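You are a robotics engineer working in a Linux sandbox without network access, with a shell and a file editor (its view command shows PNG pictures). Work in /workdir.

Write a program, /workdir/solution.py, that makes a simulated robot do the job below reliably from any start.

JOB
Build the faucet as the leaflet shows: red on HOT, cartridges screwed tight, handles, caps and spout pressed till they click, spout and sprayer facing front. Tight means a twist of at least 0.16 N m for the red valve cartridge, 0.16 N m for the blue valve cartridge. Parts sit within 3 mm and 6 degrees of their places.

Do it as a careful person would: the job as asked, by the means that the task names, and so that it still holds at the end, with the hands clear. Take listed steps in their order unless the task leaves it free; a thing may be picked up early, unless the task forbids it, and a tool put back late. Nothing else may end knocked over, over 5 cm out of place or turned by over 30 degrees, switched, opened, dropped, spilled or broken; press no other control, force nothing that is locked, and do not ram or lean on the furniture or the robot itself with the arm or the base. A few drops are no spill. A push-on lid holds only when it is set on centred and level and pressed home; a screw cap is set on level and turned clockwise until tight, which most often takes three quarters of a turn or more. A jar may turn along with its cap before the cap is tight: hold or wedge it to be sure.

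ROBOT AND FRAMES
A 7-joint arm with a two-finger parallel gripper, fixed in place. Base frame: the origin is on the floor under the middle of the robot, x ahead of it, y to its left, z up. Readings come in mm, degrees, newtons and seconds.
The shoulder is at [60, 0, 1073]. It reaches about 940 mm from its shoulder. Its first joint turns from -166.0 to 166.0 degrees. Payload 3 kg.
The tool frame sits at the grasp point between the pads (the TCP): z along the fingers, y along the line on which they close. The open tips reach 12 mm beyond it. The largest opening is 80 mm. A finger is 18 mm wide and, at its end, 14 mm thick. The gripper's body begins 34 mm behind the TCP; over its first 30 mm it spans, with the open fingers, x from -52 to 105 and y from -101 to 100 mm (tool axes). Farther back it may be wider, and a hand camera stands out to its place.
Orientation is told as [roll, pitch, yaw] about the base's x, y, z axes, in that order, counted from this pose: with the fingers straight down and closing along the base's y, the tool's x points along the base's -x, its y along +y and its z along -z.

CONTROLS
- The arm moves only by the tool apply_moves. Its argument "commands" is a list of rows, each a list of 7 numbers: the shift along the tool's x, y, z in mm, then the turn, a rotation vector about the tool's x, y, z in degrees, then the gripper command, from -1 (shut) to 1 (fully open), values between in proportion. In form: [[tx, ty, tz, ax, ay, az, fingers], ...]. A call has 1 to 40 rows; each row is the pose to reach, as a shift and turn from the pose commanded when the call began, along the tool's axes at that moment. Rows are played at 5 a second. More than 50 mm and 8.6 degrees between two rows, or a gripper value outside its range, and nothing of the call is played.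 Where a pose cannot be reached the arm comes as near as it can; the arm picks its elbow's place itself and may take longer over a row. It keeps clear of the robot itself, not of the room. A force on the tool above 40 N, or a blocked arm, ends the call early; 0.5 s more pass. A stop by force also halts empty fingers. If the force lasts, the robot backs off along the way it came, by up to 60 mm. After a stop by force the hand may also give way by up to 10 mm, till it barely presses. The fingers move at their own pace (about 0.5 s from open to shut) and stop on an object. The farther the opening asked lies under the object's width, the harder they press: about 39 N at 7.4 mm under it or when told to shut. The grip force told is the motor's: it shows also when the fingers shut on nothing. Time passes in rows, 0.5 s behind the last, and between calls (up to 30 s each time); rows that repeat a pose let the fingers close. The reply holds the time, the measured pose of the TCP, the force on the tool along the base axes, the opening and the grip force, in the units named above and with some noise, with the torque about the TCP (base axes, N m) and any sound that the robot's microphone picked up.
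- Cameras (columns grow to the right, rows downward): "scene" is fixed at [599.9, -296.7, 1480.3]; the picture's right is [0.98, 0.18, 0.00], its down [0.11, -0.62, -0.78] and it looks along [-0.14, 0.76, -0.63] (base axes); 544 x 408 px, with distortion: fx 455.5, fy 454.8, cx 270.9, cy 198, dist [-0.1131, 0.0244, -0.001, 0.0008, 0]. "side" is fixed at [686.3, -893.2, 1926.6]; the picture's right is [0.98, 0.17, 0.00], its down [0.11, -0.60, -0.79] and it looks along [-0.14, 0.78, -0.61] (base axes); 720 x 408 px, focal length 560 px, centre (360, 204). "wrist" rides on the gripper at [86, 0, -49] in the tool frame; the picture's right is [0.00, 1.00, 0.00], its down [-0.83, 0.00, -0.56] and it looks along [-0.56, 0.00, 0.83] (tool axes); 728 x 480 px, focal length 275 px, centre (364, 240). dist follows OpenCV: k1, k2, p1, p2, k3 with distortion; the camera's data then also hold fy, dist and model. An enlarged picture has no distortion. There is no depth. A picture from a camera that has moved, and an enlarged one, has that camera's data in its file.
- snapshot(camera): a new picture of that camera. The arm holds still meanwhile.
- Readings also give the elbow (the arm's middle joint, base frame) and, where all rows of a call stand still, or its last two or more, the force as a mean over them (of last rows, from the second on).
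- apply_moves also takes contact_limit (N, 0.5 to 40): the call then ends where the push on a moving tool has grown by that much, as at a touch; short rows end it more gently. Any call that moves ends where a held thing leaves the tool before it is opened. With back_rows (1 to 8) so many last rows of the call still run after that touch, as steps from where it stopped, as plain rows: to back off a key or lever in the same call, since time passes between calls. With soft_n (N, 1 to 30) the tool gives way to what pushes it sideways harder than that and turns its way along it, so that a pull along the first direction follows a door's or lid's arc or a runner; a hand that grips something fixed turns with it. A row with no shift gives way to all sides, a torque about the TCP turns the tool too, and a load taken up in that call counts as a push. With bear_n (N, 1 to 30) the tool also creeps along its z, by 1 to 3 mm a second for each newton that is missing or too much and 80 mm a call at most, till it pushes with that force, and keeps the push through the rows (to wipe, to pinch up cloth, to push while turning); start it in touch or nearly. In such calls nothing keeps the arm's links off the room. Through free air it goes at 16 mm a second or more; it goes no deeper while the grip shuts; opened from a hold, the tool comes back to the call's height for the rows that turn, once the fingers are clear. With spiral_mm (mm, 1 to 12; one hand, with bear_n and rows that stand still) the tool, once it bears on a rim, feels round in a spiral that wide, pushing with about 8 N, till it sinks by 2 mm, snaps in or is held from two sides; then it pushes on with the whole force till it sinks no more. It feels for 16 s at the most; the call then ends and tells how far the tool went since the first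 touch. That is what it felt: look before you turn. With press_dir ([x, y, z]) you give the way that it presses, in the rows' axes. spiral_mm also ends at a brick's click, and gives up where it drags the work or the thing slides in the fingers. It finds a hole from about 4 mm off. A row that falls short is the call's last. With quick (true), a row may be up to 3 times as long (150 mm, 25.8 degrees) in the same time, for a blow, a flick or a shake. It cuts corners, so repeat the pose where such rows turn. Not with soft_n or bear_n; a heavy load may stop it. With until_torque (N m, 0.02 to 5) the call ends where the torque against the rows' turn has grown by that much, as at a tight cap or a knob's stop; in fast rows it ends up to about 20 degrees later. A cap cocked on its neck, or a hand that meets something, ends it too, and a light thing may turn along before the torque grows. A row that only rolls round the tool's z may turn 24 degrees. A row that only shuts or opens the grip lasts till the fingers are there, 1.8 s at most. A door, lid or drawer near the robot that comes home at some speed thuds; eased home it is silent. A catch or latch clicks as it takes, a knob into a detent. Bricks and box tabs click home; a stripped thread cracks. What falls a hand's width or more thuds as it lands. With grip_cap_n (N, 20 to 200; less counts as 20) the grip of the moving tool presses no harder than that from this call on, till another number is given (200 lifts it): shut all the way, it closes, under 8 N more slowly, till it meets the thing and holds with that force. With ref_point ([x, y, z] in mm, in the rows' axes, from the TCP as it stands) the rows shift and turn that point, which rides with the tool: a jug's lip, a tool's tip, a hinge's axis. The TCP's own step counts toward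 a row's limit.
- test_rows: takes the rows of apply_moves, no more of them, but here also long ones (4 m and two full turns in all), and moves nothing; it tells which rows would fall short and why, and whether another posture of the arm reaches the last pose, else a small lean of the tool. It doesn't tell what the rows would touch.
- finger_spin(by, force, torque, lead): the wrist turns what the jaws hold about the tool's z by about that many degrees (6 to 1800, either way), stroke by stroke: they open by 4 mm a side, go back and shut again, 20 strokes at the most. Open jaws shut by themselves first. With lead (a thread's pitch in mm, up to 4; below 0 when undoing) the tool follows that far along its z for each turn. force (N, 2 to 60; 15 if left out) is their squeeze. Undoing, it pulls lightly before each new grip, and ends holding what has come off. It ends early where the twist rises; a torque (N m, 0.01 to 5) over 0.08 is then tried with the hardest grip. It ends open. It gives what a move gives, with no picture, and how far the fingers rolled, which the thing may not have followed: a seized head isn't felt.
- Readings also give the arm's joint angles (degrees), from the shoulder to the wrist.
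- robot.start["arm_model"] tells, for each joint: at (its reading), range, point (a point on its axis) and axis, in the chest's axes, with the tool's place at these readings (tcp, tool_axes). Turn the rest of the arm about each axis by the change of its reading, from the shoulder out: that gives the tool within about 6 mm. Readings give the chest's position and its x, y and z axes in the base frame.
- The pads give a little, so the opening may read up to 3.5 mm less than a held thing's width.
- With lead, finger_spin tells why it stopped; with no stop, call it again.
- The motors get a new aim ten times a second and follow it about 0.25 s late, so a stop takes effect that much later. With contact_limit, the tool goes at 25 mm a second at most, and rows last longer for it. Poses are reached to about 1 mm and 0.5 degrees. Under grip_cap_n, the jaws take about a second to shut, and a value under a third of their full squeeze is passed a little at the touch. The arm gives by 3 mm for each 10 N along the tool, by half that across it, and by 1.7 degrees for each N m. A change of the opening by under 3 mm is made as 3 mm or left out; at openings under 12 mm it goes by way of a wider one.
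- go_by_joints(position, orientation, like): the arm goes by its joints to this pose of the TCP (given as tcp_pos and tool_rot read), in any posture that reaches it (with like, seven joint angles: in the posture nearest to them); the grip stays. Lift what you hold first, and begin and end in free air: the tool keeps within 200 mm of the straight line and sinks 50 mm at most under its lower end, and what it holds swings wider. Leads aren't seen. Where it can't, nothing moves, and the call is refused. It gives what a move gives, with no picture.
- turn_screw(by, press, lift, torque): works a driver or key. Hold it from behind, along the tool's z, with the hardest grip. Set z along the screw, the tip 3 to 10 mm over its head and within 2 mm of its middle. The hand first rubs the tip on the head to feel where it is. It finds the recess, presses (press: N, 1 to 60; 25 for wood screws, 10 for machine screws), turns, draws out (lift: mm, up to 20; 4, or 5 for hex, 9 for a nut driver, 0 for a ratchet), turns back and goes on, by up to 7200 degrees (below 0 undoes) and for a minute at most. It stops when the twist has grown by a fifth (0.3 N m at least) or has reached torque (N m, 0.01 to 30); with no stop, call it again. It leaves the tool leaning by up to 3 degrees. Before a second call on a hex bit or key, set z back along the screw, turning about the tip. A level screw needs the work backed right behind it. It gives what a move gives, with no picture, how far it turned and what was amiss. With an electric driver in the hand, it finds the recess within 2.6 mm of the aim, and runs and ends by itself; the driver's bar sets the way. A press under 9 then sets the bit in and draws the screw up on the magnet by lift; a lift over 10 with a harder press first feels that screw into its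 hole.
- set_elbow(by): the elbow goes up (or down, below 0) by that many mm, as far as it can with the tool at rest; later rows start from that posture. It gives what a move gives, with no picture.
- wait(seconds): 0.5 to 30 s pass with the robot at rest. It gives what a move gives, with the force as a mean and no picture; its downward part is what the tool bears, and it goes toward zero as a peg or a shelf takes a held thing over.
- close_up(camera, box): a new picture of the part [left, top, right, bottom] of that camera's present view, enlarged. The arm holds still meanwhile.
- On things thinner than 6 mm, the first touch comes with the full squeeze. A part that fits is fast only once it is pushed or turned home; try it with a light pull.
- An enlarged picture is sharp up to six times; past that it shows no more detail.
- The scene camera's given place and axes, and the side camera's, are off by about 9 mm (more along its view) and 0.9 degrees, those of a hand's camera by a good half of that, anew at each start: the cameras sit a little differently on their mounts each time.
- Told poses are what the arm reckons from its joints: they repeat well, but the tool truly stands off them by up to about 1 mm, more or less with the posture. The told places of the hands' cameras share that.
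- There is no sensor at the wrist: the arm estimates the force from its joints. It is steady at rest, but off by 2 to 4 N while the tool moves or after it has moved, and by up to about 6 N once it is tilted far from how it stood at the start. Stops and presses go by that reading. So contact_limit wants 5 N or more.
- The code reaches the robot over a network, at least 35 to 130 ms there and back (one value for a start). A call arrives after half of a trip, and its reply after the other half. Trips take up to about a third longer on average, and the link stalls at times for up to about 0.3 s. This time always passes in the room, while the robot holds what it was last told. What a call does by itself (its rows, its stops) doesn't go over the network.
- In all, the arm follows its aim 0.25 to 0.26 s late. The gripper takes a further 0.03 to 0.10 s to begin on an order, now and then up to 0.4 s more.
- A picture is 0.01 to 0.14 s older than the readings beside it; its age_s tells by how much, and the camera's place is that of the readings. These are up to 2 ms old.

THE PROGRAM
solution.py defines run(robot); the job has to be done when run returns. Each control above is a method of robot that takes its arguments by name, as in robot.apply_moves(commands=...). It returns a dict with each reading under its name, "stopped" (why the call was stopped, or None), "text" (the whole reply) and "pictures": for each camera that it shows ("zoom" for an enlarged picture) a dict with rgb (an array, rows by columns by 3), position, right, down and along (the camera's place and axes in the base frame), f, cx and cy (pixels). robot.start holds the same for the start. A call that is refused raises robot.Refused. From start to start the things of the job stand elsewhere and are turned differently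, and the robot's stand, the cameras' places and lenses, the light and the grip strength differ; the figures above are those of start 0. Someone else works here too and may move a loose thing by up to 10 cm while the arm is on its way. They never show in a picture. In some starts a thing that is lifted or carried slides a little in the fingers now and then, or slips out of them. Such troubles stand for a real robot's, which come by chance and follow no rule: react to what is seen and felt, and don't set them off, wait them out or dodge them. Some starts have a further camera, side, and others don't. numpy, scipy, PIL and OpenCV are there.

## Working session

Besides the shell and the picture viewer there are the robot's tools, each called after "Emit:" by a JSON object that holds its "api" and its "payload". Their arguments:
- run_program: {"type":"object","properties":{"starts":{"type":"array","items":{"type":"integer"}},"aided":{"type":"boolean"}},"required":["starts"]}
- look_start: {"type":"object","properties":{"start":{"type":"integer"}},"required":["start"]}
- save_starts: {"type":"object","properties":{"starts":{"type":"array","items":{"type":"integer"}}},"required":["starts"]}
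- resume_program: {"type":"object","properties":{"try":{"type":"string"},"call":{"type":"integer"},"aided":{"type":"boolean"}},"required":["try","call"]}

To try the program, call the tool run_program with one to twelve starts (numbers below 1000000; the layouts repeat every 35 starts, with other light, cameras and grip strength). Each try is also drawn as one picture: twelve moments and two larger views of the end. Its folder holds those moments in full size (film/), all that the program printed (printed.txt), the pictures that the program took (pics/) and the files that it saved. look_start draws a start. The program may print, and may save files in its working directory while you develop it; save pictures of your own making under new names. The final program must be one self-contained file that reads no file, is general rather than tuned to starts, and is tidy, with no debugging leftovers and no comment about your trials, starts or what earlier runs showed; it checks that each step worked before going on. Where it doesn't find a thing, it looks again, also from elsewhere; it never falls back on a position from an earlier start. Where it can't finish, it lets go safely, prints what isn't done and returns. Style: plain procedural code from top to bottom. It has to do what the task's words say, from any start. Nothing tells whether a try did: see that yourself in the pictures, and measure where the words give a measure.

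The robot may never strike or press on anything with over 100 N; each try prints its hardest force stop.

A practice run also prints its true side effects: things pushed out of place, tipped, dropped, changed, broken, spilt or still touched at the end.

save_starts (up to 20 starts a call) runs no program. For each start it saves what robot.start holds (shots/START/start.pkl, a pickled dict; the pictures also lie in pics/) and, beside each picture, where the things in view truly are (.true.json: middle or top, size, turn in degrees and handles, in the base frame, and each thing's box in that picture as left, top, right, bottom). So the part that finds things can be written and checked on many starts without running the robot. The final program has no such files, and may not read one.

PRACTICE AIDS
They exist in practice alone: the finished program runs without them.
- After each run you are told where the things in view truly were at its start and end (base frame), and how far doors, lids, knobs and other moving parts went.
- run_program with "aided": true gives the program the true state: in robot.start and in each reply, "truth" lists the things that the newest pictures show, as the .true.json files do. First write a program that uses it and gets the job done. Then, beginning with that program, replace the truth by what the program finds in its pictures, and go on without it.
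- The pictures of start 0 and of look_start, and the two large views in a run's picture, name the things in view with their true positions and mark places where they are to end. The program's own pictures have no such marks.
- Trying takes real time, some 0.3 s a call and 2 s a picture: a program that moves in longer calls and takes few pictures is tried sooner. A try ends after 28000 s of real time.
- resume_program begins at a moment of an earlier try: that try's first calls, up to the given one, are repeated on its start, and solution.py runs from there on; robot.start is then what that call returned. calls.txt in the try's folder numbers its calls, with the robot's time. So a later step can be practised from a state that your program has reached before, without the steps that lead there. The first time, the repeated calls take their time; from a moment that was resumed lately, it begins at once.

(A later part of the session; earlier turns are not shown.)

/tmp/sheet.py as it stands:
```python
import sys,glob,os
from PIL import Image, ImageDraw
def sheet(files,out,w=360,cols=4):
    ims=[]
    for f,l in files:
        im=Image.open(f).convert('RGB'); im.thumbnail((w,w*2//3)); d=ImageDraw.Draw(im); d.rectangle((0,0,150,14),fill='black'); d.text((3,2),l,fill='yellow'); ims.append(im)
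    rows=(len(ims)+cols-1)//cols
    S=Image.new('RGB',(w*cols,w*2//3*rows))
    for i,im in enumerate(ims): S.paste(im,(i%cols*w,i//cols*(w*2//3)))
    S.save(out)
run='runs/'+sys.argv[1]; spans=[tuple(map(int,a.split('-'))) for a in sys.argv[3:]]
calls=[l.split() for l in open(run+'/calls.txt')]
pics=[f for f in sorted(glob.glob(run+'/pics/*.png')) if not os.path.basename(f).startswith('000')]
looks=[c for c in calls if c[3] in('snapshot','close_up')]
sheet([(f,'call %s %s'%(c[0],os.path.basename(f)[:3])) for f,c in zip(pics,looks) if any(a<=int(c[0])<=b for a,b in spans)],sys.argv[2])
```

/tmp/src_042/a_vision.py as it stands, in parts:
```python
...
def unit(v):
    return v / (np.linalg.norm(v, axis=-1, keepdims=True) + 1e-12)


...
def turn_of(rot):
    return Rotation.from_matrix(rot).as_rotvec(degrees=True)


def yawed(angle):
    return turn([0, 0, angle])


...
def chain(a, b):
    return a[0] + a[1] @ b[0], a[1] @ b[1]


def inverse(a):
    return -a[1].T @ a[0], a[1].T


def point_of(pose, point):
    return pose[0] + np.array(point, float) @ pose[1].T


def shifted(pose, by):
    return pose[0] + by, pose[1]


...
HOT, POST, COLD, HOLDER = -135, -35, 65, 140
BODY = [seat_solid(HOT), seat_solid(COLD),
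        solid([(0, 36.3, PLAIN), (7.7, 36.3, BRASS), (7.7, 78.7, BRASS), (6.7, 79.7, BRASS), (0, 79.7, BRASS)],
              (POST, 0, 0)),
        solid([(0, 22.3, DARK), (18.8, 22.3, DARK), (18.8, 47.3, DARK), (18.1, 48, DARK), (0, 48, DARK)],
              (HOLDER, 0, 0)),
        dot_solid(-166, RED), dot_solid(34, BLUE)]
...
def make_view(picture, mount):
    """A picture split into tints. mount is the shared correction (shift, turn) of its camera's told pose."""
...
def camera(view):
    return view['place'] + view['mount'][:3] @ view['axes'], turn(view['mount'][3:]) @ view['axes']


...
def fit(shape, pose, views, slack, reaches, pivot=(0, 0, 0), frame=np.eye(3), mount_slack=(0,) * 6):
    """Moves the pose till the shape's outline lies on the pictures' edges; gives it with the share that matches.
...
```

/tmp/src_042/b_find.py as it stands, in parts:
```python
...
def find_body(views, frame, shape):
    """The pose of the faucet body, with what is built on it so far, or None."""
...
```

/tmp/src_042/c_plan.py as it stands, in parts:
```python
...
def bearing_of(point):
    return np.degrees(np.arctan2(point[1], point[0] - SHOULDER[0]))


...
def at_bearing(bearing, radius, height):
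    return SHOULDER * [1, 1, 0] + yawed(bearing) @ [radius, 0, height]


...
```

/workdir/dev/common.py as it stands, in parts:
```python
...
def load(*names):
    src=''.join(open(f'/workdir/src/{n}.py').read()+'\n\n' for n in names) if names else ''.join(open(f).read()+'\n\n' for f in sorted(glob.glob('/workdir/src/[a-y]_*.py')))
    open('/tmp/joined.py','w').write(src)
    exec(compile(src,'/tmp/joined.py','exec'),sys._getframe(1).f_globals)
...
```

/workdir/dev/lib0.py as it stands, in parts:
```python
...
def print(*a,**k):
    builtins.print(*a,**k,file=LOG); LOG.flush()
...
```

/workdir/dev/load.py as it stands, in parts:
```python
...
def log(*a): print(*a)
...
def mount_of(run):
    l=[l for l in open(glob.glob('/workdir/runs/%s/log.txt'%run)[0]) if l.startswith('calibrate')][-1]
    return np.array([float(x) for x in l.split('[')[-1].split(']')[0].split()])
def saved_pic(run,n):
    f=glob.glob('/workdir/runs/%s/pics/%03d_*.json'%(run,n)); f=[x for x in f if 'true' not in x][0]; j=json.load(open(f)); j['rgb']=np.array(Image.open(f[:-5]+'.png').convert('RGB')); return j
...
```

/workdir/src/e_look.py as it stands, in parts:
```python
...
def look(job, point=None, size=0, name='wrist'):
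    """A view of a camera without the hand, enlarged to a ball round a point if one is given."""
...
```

```bash
cd /workdir && cat runs/049_start146/log.txt | sed 's/F \[[^]]*\] //' | cut -c1-230 | sed -n '38,75p'; echo ...; tail -n 14 runs/049_start146/log.txt | sed 's/F \[[^]]*\] //' | cut -c1-230; python3 dev/s.py 49 | cut -c1-260
```

```text
      . apply 12  t 89.4 [491.8, 514.6, 1023.3] w 79.9 j [ 14  21  36 108   2  40 -44] [-20  42 -55]  
      . apply 5  t 91.0 [491.0, 514.4, 932.7] w 79.9 j [ 17  29  33 111  -2  29 -43] [-25  32 -60]  
   elbow aside -73
      . set_e 0 {'by': 150} t 92.0 [490.5, 514.6, 933.1] w 79.9 j [ 23  27  27 111   4  30 -47] [-25  32 -60]  ['out of reach, approached as far as the arm can: row 1']
      . apply 5  t 93.7 [490.7, 514.4, 1023.1] w 79.9 j [ 21  19  29 108   6  40 -47] [-20  42 -55]  
      . apply 13  t 96.9 [480.8, 501.7, 1022.7] w 79.9 j [ 32  24  26  96 -28  66 -72] [ 17  64 -79]  
      . apply 7  t 99.1 [480.9, 502.2, 872.7] w 79.9 j [ 34  35  22 101 -36  52 -64] [ 21  48 -73]  
      . apply 5  t 100.8 [480.9, 501.5, 1023.4] w 79.9 j [ 31  24  26  96 -27  67 -72] [ 16  64 -79]  
calibrate [526.7 495.8 745.2] 0.28 [-2.18 -2.66 -4.5   0.78  0.05  2.28]
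      . apply 25  t 107.4 [461.3, -78.3, 1109.6] w 79.9 j [ -9 -30  -1 144  -2  60  -4] [ 2 60 -5]  
      . apply 3  t 108.7 [457.6, -134.6, 1109.5] w 79.9 j [-14 -27  -4 141  -2  61   2] [ 0 61  0]  
      . apply 9  t 112.0 [476.6, 45.6, 1111.4] w 79.9 j [  0 -27   6 141   3  61  -3] [ 0 61  0]  
      . apply 9  t 114.5 [419.0, 219.2, 1110.1] w 79.9 j [ 14 -28  16 141   9  61  -7] [ 0 61  0]  
      . apply 6  t 117.8 [418.6, 218.6, 1031.3] w 79.9 j [ 14 -23  17 149   9  48  -7] [ 0 48  0]  
      . apply 14  t 121.2 [498.1, 517.7, 1031.7] w 79.9 j [ 27  27  28  90 -14  66  98] [ 0 65 90]  
      . apply 8  t 123.5 [498.1, 516.6, 891.2] w 79.9 j [ 29  37  24  97 -18  50 100] [ 0 49 89]  
      . apply 7  t 125.5 [498.6, 516.4, 1031.0] w 79.9 j [ 27  27  28  90 -13  66  97] [ 0 65 89]  
      . apply 15  t 129.2 [498.4, 517.4, 1030.7] w 79.9 j [ 24  18  30 109 -36  38  57] [23 35 48]  
      . apply 8  t 131.5 [498.8, 517.2, 880.9] w 79.9 j [ 30  32  20 110 -56  26  74] [39 19 60]  
      . apply 7  t 133.6 [498.6, 516.9, 1032.0] w 79.9 j [ 23  18  30 110 -36  38  56] [23 34 48]  
      . apply 12  t 136.6 [474.6, 488.0, 1030.2] w 79.9 j [ 24  37  37  76 -18  94  11] [ 0 92  0]  
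   elbow aside -62
      . set_e 0 {'by': 150} t 137.6 [474.2, 488.5, 1030.4] w 79.9 j [ 27  36  32  76 -16  93   9] [ 0 92  0]  ['out of reach, approached as far as the arm can: row 1']
      . apply 5  t 139.2 [474.3, 487.9, 971.3] w 79.9 j [ 27  38  31  81 -17  86  10] [ 0 85  0]  
      . apply 5  t 140.9 [474.4, 487.5, 1031.3] w 79.9 j [ 27  36  31  76 -15  93   9] [ 0 92  0]  
      . apply 14  t 144.3 [498.2, 516.3, 1031.4] w 79.9 j [  6  24  46 106  -5  42 -39] [-20  44 -55]  
   elbow aside -75
      . set_e 0 {'by': 150} t 145.4 [498.3, 516.3, 1031.2] w 79.9 j [ 14  22  37 106   1  42 -43] [-20  44 -55]  ['out of reach, approached as far as the arm can: row 1']
      . apply 5  t 147.0 [498.9, 517.3, 940.4] w 79.9 j [ 16  29  34 109  -3  31 -42] [-24  34 -60]  
   elbow aside -74
      . set_e 0 {'by': 150} t 148.1 [498.4, 517.7, 940.9] w 79.9 j [ 28  26  22 109   8  31 -50] [-25  34 -60]  ['out of reach, approached as far as the arm can: row 1']
      . apply 4  t 149.6 [498.1, 517.0, 1031.1] w 79.9 j [ 26  19  23 106   9  42 -48] [-20  44 -55]  
      . apply 14  t 153.0 [484.0, 499.3, 1031.4] w 79.9 j [ 36  22  21  96 -25  66 -74] [ 17  64 -79]  
      . apply 8  t 155.2 [483.6, 499.7, 880.9] w 79.9 j [ 37  34  18 101 -32  52 -66] [ 20  49 -73]  
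      . apply 5  t 156.9 [484.5, 498.9, 1030.5] w 79.9 j [ 35  23  21  96 -25  67 -74] [ 17  65 -79]  
calibrate [525.1 502.7 761.7] 0.28 [ 12.4    4.42 -18.3    1.45   1.32  -1.59]
      . apply 17  t 161.3 [194.2, 397.4, 1109.6] w 79.9 j [ 41 -30  27 141  15  62 -12] [ 0 60  0]  
   elbow aside 81
...
      . apply 4  t 149.6 [498.1, 517.0, 1031.1] w 79.9 j [ 26  19  23 106   9  42 -48] [-20  44 -55]  
      . apply 14  t 153.0 [484.0, 499.3, 1031.4] w 79.9 j [ 36  22  21  96 -25  66 -74] [ 17  64 -79]  
      . apply 8  t 155.2 [483.6, 499.7, 880.9] w 79.9 j [ 37  34  18 101 -32  52 -66] [ 20  49 -73]  
      . apply 5  t 156.9 [484.5, 498.9, 1030.5] w 79.9 j [ 35  23  21  96 -25  67 -74] [ 17  65 -79]  
calibrate [525.1 502.7 761.7] 0.28 [ 12.4    4.42 -18.3    1.45   1.32  -1.59]
      . apply 17  t 161.3 [194.2, 397.4, 1109.6] w 79.9 j [ 41 -30  27 141  15  62 -12] [ 0 60  0]  
   elbow aside 81
      . set_e 0 {'by': 150} t 162.4 [194.0, 397.4, 1109.4] w 79.9 j [ 50 -29  19 141  10  61  -8] [ 0 60  0]  ['out of reach, approached as far as the arm can: row 1']
      . apply 8  t 164.7 [13.3, 416.5, 1110.6] w 79.9 j [ 66 -31  27 141  16  63 -13] [ 0 61  0]  
   elbow aside 83
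      . set_e 0 {'by': 150} t 165.8 [13.7, 416.5, 1110.5] w 79.9 j [ 75 -29  19 141  11  62  -9] [ 0 61  0]  ['out of reach, approached as far as the arm can: row 1']
      . apply 9  t 169.9 [-136.4, 366.6, 1111.4] w 79.9 j [163 -36 -39 141 -25  66  21] [ 0 61  0]  ["out of reach, approached as far as the arm can: row 7 (row 7: the arm would meet the robot's body; short by 24.0 mm and 3.0 degr
      . apply 5  t 171.5 [-175.3, 440.9, 1120.3] w 79.9 j [152 -12 -32 123  -6  68   5] [ 0 67 -1]  
END cpu 6
049_start132 t 1139.1 END cpu 110 
  [blue handle 65 L261] v049_confirm 0.00 t0 | !! the blue handle is no longer where it was seen | SURVEY
  [spout -35 L448] THUD | !! the spout slipped out of the fingers | THUD | SURVEY | v090_inspect 0.59 t92 | plan spout c160 lean34 stage | SURVEY | hold 15.1/6.4 | !! the spout can't be put down as it is held | SURVEY | sunk 21.5/24.4 | SURVEY | sunk 21.2/24.4
049_start133 t 767.5 END cpu 44 
  [valve cover 65 L182] v038_seated 0.39 t0
049_start134 t 881.7 END cpu 56 
  [spout collar -35 L389] !! the hand was stopped: stopped in row 7: the held thing left the too | !! the spout collar slipped out of the fingers | SURVEY | v078_inspect 0.46 t132 | SURVEY | !! the spout collar slipped out of the fingers | SURVEY
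  [sprayer 140 L550] scene 0.31 | scene 0.39
049_start135 t 828.5 END cpu 64 
  [valve cover -135 L134] room inf 109.87081427934962 | SWING spout 90 110 | plan valve cover c95 lean45 final | hold 4.6/5.2 | hold 5.0/5.2 | v033_hold 0.40 t5 | v034_seated 0.36 t0
  [valve cover 65 L204] v043_seated 0.34 t0
049_start136 t 998.9 END cpu 120 
  [red cartridge -135 L40] !! the red cartridge slipped out of the fingers | SURVEY | v005_inspect 0.76 t90 | plan red cartridge c249 lean15 stage | v008_inspect 0.80 t90 | plan red cartridge c96 lean30 final
  [valve cover -135 L222] room 215.83864295482996 41.5820369344910 | SWING spout 30 42 | hold 3.6/1.1
  [valve cover 65 L288] v050_seated 0.35 t0
049_start137 t 904.2 END cpu 62 
  [valve cover 65 L182] v030_inspect 0.80 t89 | plan valve cover c204 lean22 stage | v034_inspect 0.79 t90 | plan valve cover c75 lean46 final
  [red handle -135 L243] sunk 8.4/15.6
  [spout collar -35 L423] v079_inspect 0.91 t27 | hold 4.0/0.4 | !! the spout collar can't be put down as it is held | SURVEY
049_start138 t 767.6 END cpu 43 
049_start146 t 171.5 END cpu 6 Stopped: the arm fell short. Not done: red cartridge, blue cartridge, valve cover, valve cover, red handle, blue handle, red cap, blue cap, spout collar, spout, sprayer
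  [init] calibrate [531.4 500.6 763.1] 0.27 [ 14.75  10.61 -12.57   0.71   3.36  -1.97] | calibrate [526.7 495.8 745.2] 0.28 [-2.18 -2.66 -4.5   0.78  0.05  2.28] | calibrate [525.1 502.7 761.7] 0.28 [ 12.4    4.42 -18.3    1.45   1.32  -1.59] | OUT OF REACH
049_start150 t 893.6 END cpu 68 
  [red handle -135 L214] sunk 13.6/15.6
  [spout collar -35 L390] v075_inspect 0.80 t23 | hold 3.9/6.0 | !! the spout collar can't be put down as it is held | SURVEY
  [spout -35 L482] plan spout c70 lean25 stage | hold 4.1/1.9 | hold 9.4/2.8
049_start162 t 845.9 END cpu 61 
  [valve cover -135 L138] v021_inspect 0.63 t24
  [valve cover 65 L176] v030_inspect 0.71 t24 | v038_seated 0.36 t0
  [red handle -135 L212] sunk 7.4/15.6
  [spout -35 L418] plan spout c71 lean17 stage | hold 5.2/1.9 | hold 5.8/2.1
049_start185 t 977.2 END cpu 72 
  [red handle -135 L214] sunk 13.0/15.6
  [red cap -135 L306] v058_confirm 0.00 t0 | !! the red cap is no longer where it was seen | SURVEY
  [blue cap 65 L381] v075_hold 0.40 t0 | sunk 5.6/5.5
  [spout collar -35 L426] v077_inspect 0.77 t23 | sunk 41.8/43.5
  [spout -35 L473] plan spout c70 lean25 stage | SURVEY | hold 3.9/0.2
  [sprayer 140 L570] scene 0.27 | scene 0.28
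049_start220 t 890.2 END cpu 64 
  [red handle -135 L215] sunk 13.0/15.6
  [blue cap 65 L343] !! the blue cap slipped out of the fingers | SURVEY
  [spout collar -35 L417] v079_inspect 0.74 t22
  [spout -35 L460] plan spout c69 lean25 stage | hold 6.2/1.7 | hold 4.0/2.0
  [sprayer 140 L556] hold 4.6/2.0
```

View /workdir/runs/049_start146/film.png

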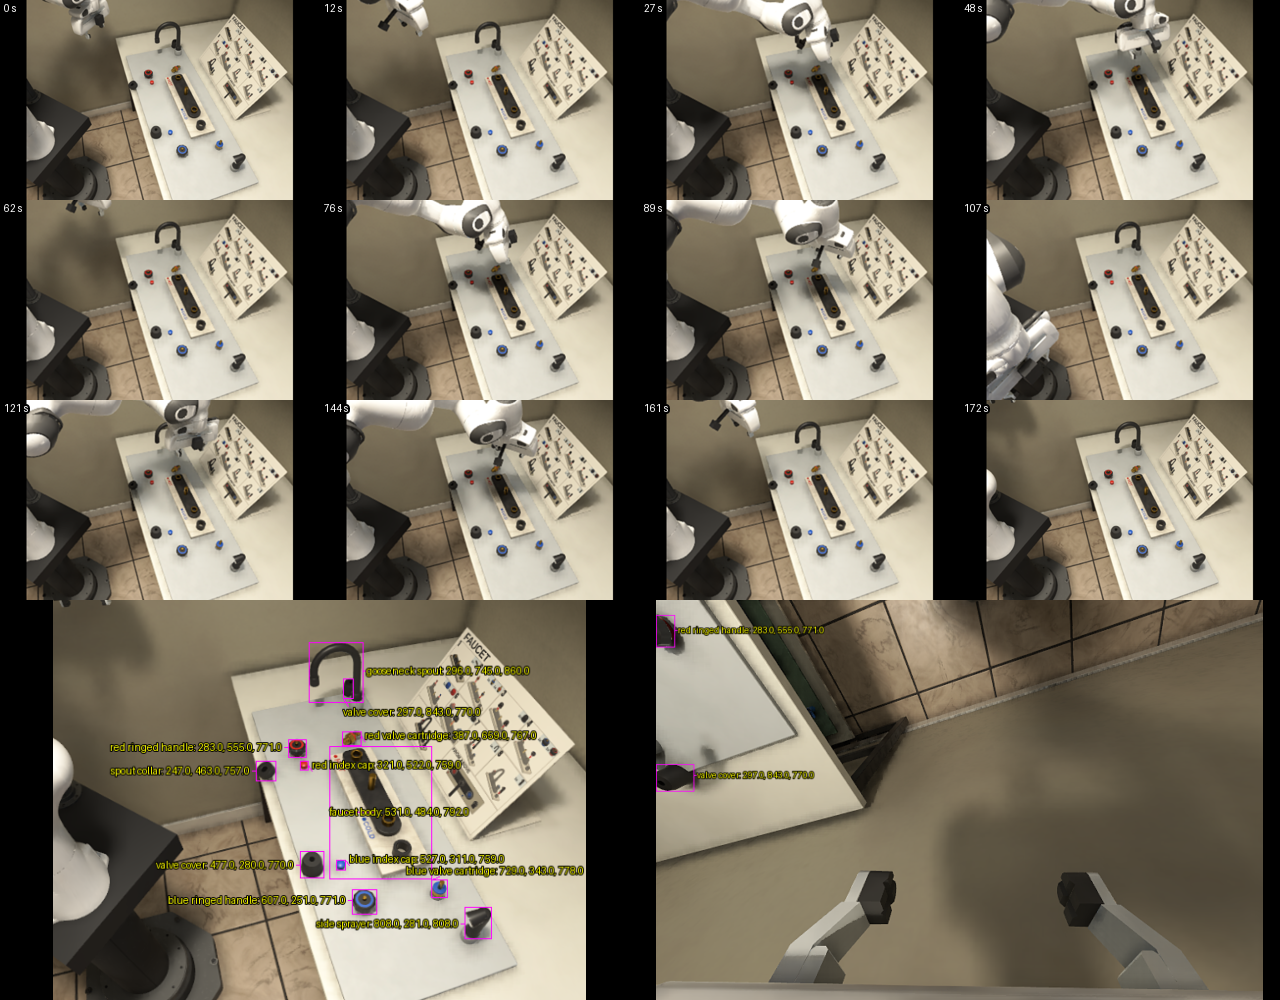

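```bash
cd /workdir && sed -n '/^def find_body/,/^def find_board/p' src/b_find.py; ls runs/049_start146/pics | grep png | head -30 | paste - - - - - -; python3 /tmp/sheet.py 049_start146 /tmp/a.png 0-30; sed -n '/^def find_edges/,/^def fit/p' src/a_vision.py
```

```text
def find_body(views, frame, shape):
    """The pose of the faucet body, with what is built on it so far, or None."""
    volume = carve(views, frame, 520, 320, np.arange(-24, 132, LAYER), 7)
    deck = [solid([(0, 26, DARK), (28, 26, DARK), (28, 38, DARK), (0, 38, DARK)], (x, 0, 0)) for x in (-85, 15)]
    stances = [(yawed(yaw), height) for yaw in range(0, 360, 4) for height in (-24, -12, 0, 12, 24)]
    guesses = search(volume, [piece for piece in shape if piece['at'][1] == 0] + deck, stances, 6)
    fits = [fit(shape, pose, views, (8, 8, 8, 0, 0, 3), (14, 10, 7, 5, 4), (0, 0, 40)) for pose in guesses]
    pose, score = max(fits, key=lambda found: found[1], default=(None, 0))
    return pose if score > 0.16 else None


def find_board(views, body):
000_scene.png	000_side.png	000_wrist.png	006_wrist.png	008_wrist.png	011_wrist.png
016_zoom.png	021_zoom.png	026_zoom.png	031_zoom.png	036_zoom.png	040_wrist.png
042_wrist.png	045_wrist.png	050_zoom.png	055_zoom.png	060_zoom.png	066_zoom.png
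071_zoom.png	076_wrist.png	078_wrist.png	081_wrist.png	086_zoom.png	091_zoom.png
097_zoom.png	104_zoom.png	109_zoom.png	114_wrist.png	117_wrist.png	
def find_edges(view, pixels, normals, tint, reach):
    """How many pixels along each normal the tint falls off, and how clearly."""
    step = max(0.7, reach / 10)
    level = int(round(np.log2(max(step, 1.0))))
    if level not in view['blurred']:
        view['blurred'][level] = cv2.GaussianBlur(view['tints'], (0, 0), 0.7 * 2 ** level)
    count = max(3, int(reach / step))
    offsets = np.arange(-count - 1, count + 2) * step
    each = np.arange(len(pixels))
    values = sample(view['blurred'][level], pixels, normals, np.r_[offsets[0] - step, offsets, offsets[-1] + step])
    drop = values[each, :-2, tint] - values[each, 2:, tint]
    drop = np.where(view.get('glossy', False) & (tint[:, None] == DARK), np.maximum(drop, -0.8 * drop), drop)
    peak = (drop[:, 1:-1] >= drop[:, :-2]) & (drop[:, 1:-1] >= drop[:, 2:])
    merit = np.minimum(drop, 0.25 + 0.2 * drop)[:, 1:-1] * peak * np.exp(-0.7 * (offsets[1:-1] / offsets[-2]) ** 2)
    best = merit.argmax(1) + 1
    shift = offsets[best]
    # Blur shifts an edge in the logarithmic tints, so its exact place is taken from the plain colours.
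    for _ in range(2):
        colours = sample(view['rgb'], pixels, normals, shift[:, None] + np.linspace(-2, 2, 9))
        contrast = colours[:, 0] - colours[:, -1]
        share = ((colours - colours[:, -1:]) * contrast[:, None]).sum(2) / ((contrast ** 2).sum(1)[:, None] + 1)
        shift = shift + 0.5 * (np.clip(share, 0, 1).sum(1) - 4.5)
    return shift, np.clip((drop[each, best] - 0.03) / 0.12, 0, 1) * (merit.max(1) > 0)


def fit(shape, pose, views, slack, reaches, pivot=(0, 0, 0), frame=np.eye(3), mount_slack=(0,) * 6):
```

View /tmp/a.png

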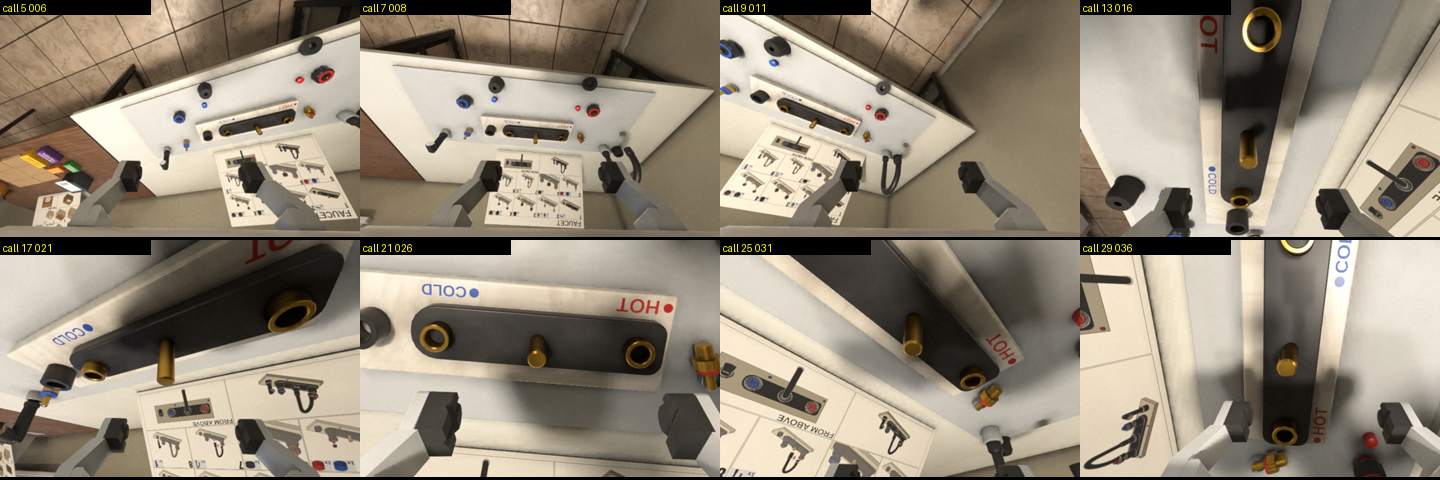

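```bash
cd /workdir && cat > /tmp/t2.py <<'E'
exec(open('/workdir/dev/load.py').read())
run='049_start146'
m=np.zeros(6)
far=[make_view(saved_pic(run,n),m) for n in (6,8,11)]
b=find_body(far,(at_bearing(45,620,750),yawed(-45)),BODY)
print('found',b[0].round(1),turn_of(b[1]).round(1))
def cal(body,m0,slack=(8,8,8,0,0,2),reaches=(12,10,8,5,3,2,1.2,1),ms=(6,6,6,.6,.6,.6),pics=(16,21,26,31,36)):
    m=np.array(m0,float)
    vs=[make_view(saved_pic(run,n),m) for n in pics]
    p,s=fit(BODY,body,vs,slack,reaches,mount_slack=ms)
    return p[0].round(1),turn_of(p[1]).round(1)[2],round(s,2),m.round(2)
print('as is',*cal(b,np.zeros(6)))
true=(np.array([531,484,752.]),yawed(-45))
print('from truth',*cal(true,np.zeros(6)))
print('truth fixed, wide',*cal(true,np.zeros(6),(1,1,1,0,0,.5),(24,20,16,12,10,8,5,3,2,1.2,1),(8,8,8,1,1,1)))
print('wide',*cal(b,np.zeros(6),(8,8,8,0,0,2),(24,20,16,12,10,8,5,3,2,1.2,1)))
print('wide2',*cal(b,np.zeros(6),(12,12,12,0,0,3),(20,20,16,16,12,10,8,5,3,2,1.2,1)))
E
python3 /tmp/t2.py; grep -h "^calibrate" runs/0[234]*/log.txt | sed 's/.*\] \(0\.[0-9]*\) \[/\1 /; s/\]//' | python3 -c "
import sys,numpy as np
a=np.array([[float(x) for x in l.split()] for l in sys.stdin]); g=a[a[:,0]>.35]
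print(len(a),len(g),np.sort(a[:,0])[:12]); print(g[:,1:].std(0).round(2),abs(g[:,1:]).max(0))"; head -c 400 runs/049_start146/pics/006_wrist.json; echo; head -c 400 runs/046_start111/pics/000_wrist.json
```

```text
found [533.2 509.9 731.4] [  0.    0.  -48.5]
as is [534.5 492.5 750.8] -47.3 0.12 [ 4.88 10.76 -7.   -2.18  2.96  1.35]
from truth [530.1 484.1 752.5] -44.7 0.66 [ -6.49  -0.9  -13.62  -0.29   0.95   0.19]
truth fixed, wide [530.1 484.1 752.4] -44.7 0.65 [ -6.49  -0.99 -13.48  -0.28   0.95   0.19]
wide [530.1 484.1 752.4] -44.7 0.65 [ -6.5   -1.02 -13.49  -0.27   0.95   0.18]
wide2 [530.1 484.1 752.4] -44.7 0.66 [ -6.53  -0.95 -13.54  -0.29   0.95   0.19]
154 151 [0.27 0.28 0.28 0.59 0.62 0.62 0.62 0.62 0.63 0.63 0.64 0.64]
[2.98 2.67 4.97 0.28 0.33 0.35] [ 9.3   8.57 14.44  0.77  0.82  0.91]
{"position": [328.9, 133.9, 1151.5], "right": [-0.4415, 0.8972, 0.0002], "down": [0.6961, 0.3424, 0.6311], "along": [0.5662, 0.2787, -0.7758], "f": 274.6, "cx": 364.0, "cy": 240.0, "age_s": 0.116}
{"position": [313.3, 96.6, 1152.9], "right": [-0.001, 1.0, 0.0001], "down": [0.8268, 0.0008, 0.5625], "along": [0.5625, 0.0007, -0.8268], "f": 274.6, "cx": 364.0, "cy": 240.0, "age_s": 0.028}
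```

```bash
cd /workdir && nproc && sed -n '/^def camera/,/^def project/p' src/a_vision.py && cat > /tmp/t3.py <<'E'
exec(open('/workdir/dev/load.py').read())
import time
from multiprocessing import Pool
cv2.setNumThreads(1)
EYE=np.array([86.,0,-49]); AX=np.array([[0,1,0],[-.8268,0,-.5625],[-.5625,0,.8268]]).T
class Fake:
    def __init__(s,p): s.p=p
    def snapshot(s,camera): return dict(pictures={camera:s.p})
def view_of(run,n,true,syn,mount):
    p=saved_pic(run,n)
    v=make_view(p,true-syn); eye,axes=camera(v)
    tool=chain((v['place'],v['axes'].T),inverse((EYE,AX)))
    p=dict(p,position=eye,right=axes[0],down=axes[1],along=axes[2])
    job=dict(robot=Fake(p),tool=tool,reading=dict(grip_width=80),lenses=dict(wrist=dict(mount=mount)))
    return look(job)
FINE=(12,10,8,5,3,2,1.2,1)
def one(a):
    run,seed=a; rng=np.random.default_rng(seed)
    l=[l for l in open('/workdir/runs/%s/log.txt'%run) if l.startswith('calibrate')][-1]
    true=mount_of(run); place=np.array([float(x) for x in l.split('[')[1].split(']')[0].split()])
    ns=[int(os.path.basename(f)[:3]) for f in sorted(glob.glob('/workdir/runs/%s/pics/*.png'%run))]; ns=[n for n in ns if n][:8]
    syn=rng.normal(0,1,6)*[3,3,5,.32,.32,.32]*2
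    m=np.zeros(6); vs=[view_of(run,n,true,syn,m) for n in ns]
    sc=saved_pic(run,0) if 0 else None
    bearing=bearing_of(vs[1]['place'])+5
    b=find_body(vs[:3],(at_bearing(bearing,620,750),yawed(bearing-90)),BODY)
    if b is None: return run,None,syn
    out=[]
    for slack,reaches,dz in (((8,8,8,0,0,2),FINE,0),((12,12,12,0,0,3),(24,20,16)+FINE,0),((12,12,12,0,0,3),(32,28,24,20,16)+FINE,0),((12,12,12,0,0,3),(20,16)+FINE,1),((12,12,12,0,0,3),(20,16)+FINE,-1)):
        m[:]=0; t=time.time()
        ray=unit(point_of(b,(POST,0,45))-vs[1]['place'])
        p,s=fit(BODY,shifted(b,dz*25*ray),vs[3:],slack,reaches,mount_slack=(6,6,6,.6,.6,.6))
        post=point_of(p,(POST,0,0))
        out.append((s,min(np.linalg.norm(p[0]-place),np.linalg.norm(point_of(p,(2*POST,0,0))-place)),time.time()-t))
    return run,(min(np.linalg.norm(b[0]-place),np.linalg.norm(point_of(b,(2*POST,0,0))-place)),out),syn
if __name__=='__main__':
    runs=[os.path.basename(os.path.dirname(f)) for f in sorted(glob.glob('/workdir/runs/0[34]*/log.txt')) if os.path.basename(os.path.dirname(f))[:3] in('030','034','035','039','049') and '146' not in f]
    with Pool(4) as P: R=P.map(one,[(r,i*7+k) for i,r in enumerate(runs) for k in range(3)])
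    pickle.dump(R,open('/tmp/R.pkl','wb'))
    print(len(R),'no body',sum(r[1] is None for r in R))
    G=[r for r in R if r[1]]
    print('first guess off',np.percentile([r[1][0] for r in G],[50,90,99,100]).round(0))
    A=np.array([r[1][1] for r in G])
    for k in range(A.shape[1]): print(k,'good',((A[:,k,0]>.35)&(A[:,k,1]<2)).sum(),'accepted wrong',((A[:,k,0]>.35)&(A[:,k,1]>=2)).sum(),'t',A[:,k,2].mean().round(2))
    best=A[np.arange(len(A)),A[:,:,0].argmax(1)]; print('best of all',((best[:,0]>.35)&(best[:,1]<2)).sum(),'of',len(A))
    for r in G:
        a=np.array(r[1][1])
        if ((a[:,0]>.35)&(a[:,1]>=2)).any() or not (a[:,0]>.35).any(): print(r[0],round(r[1][0]),a[:,0].round(2),a[:,1].round(1),r[2].round(1))
E
OMP_NUM_THREADS=1 OPENBLAS_NUM_THREADS=1 timeout 560 python3 /tmp/t3.py
```

```text
2
def camera(view):
    return view['place'] + view['mount'][:3] @ view['axes'], turn(view['mount'][3:]) @ view['axes']


def project(view, points):
177 no body 0
first guess off [16. 29. 45. 51.]
0 good 130 accepted wrong 13 t 0.43
1 good 172 accepted wrong 2 t 0.6
2 good 177 accepted wrong 0 t 0.73
3 good 148 accepted wrong 1 t 0.48
4 good 141 accepted wrong 4 t 0.48
best of all 177 of 177
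030_start63 20 [0.37 0.72 0.72 0.27 0.72] [19.4  0.1  0.1 42.4  0.1] [ 1.5  4.1 -5.9 -0.6 -1.3  0.6]
030_start65 20 [0.42 0.72 0.72 0.72 0.08] [ 3.2  0.   0.   0.  40.1] [-5.1  1.9 17.9  0.6  0.2  1. ]
034_start58 31 [0.37 0.7  0.7  0.04 0.7 ] [ 4.   0.   0.  55.2  0. ] [ 7.8 -6.7 -9.3 -0.6 -0.1  0.2]
034_start80 28 [0.37 0.75 0.75 0.75 0.39] [14.   0.1  0.1  0.1 19.9] [ -7.1  10.8 -11.8   1.6  -1.1   0.3]
034_start81 30 [0.37 0.7  0.7  0.7  0.13] [ 9.1  0.   0.   0.  37.4] [ 1.1 -4.9 23.4  0.4  0.1 -0.8]
034_start81 12 [0.7  0.7  0.7  0.7  0.37] [ 0.1  0.1  0.1  0.1 17.2] [10.  -0.5 -7.3  0.6 -0.3 -0.6]
034_start83 21 [0.37 0.72 0.71 0.72 0.72] [20.6  0.1  0.1  0.1  0.1] [11.5  7.5 13.5 -0.2 -0.8 -0.5]
035_start84 25 [0.36 0.74 0.74 0.74 0.06] [17.1  0.   0.   0.  39.1] [ 5.4 -1.  15.9  0.7  0.2  0.3]
035_start89 24 [0.37 0.77 0.78 0.77 0.06] [ 9.5  0.1  0.1  0.1 38.7] [ 5.6  1.  22.4  0.7  0.  -0.5]
035_start89 36 [0.12 0.35 0.78 0.78 0.05] [27.1 16.9  0.1  0.1 38.7] [-2.1 11.2 18.9  0.3  0.3 -0. ]
039_start63 20 [0.38 0.74 0.74 0.32 0.74] [13.3  0.1  0.1 19.2  0.1] [ 9.  -6.1 -3.7 -0.1 -0.4 -0.5]
039_start63 25 [0.37 0.73 0.73 0.74 0.06] [13.3  0.1  0.1  0.1 41.2] [ 1.8 -1.  16.7  0.2  0.3 -0.1]
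039_start69 30 [0.29 0.73 0.73 0.73 0.43] [9.  0.  0.  0.  2.1] [-1.6  8.4 12.7  0.3  0.8 -0.5]
039_start71 27 [0.36 0.73 0.73 0.64 0.73] [12.5  0.   0.   0.6  0. ] [ -0.2  -3.9 -23.9  -0.1  -0.3   1.1]
039_start84 17 [0.37 0.76 0.76 0.76 0.07] [17.5  0.   0.   0.  37.3] [8.4 5.  8.6 0.2 0.5 0.4]
039_start84 17 [0.76 0.77 0.76 0.76 0.37] [ 0.   0.   0.   0.  17.6] [ 3.7  6.5  0.3  0.6 -0.7 -0.6]
049_start133 18 [0.39 0.71 0.71 0.71 0.37] [5.6 0.1 0.1 0.1 1. ] [ 2.7  5.5 -2.3  1.2 -0.6  0.2]
049_start137 22 [0.34 0.78 0.78 0.36 0.78] [17.7  0.1  0.1 16.5  0. ] [ 4.4 -2.8 -8.6 -0.6 -1.3 -0.2]
049_start220 51 [0.06 0.37 0.65 0.07 0.65] [51.7  5.2  0.1 47.4  0.1] [ -3.7 -14.7 -23.7   0.1   0.8  -0.5]
```

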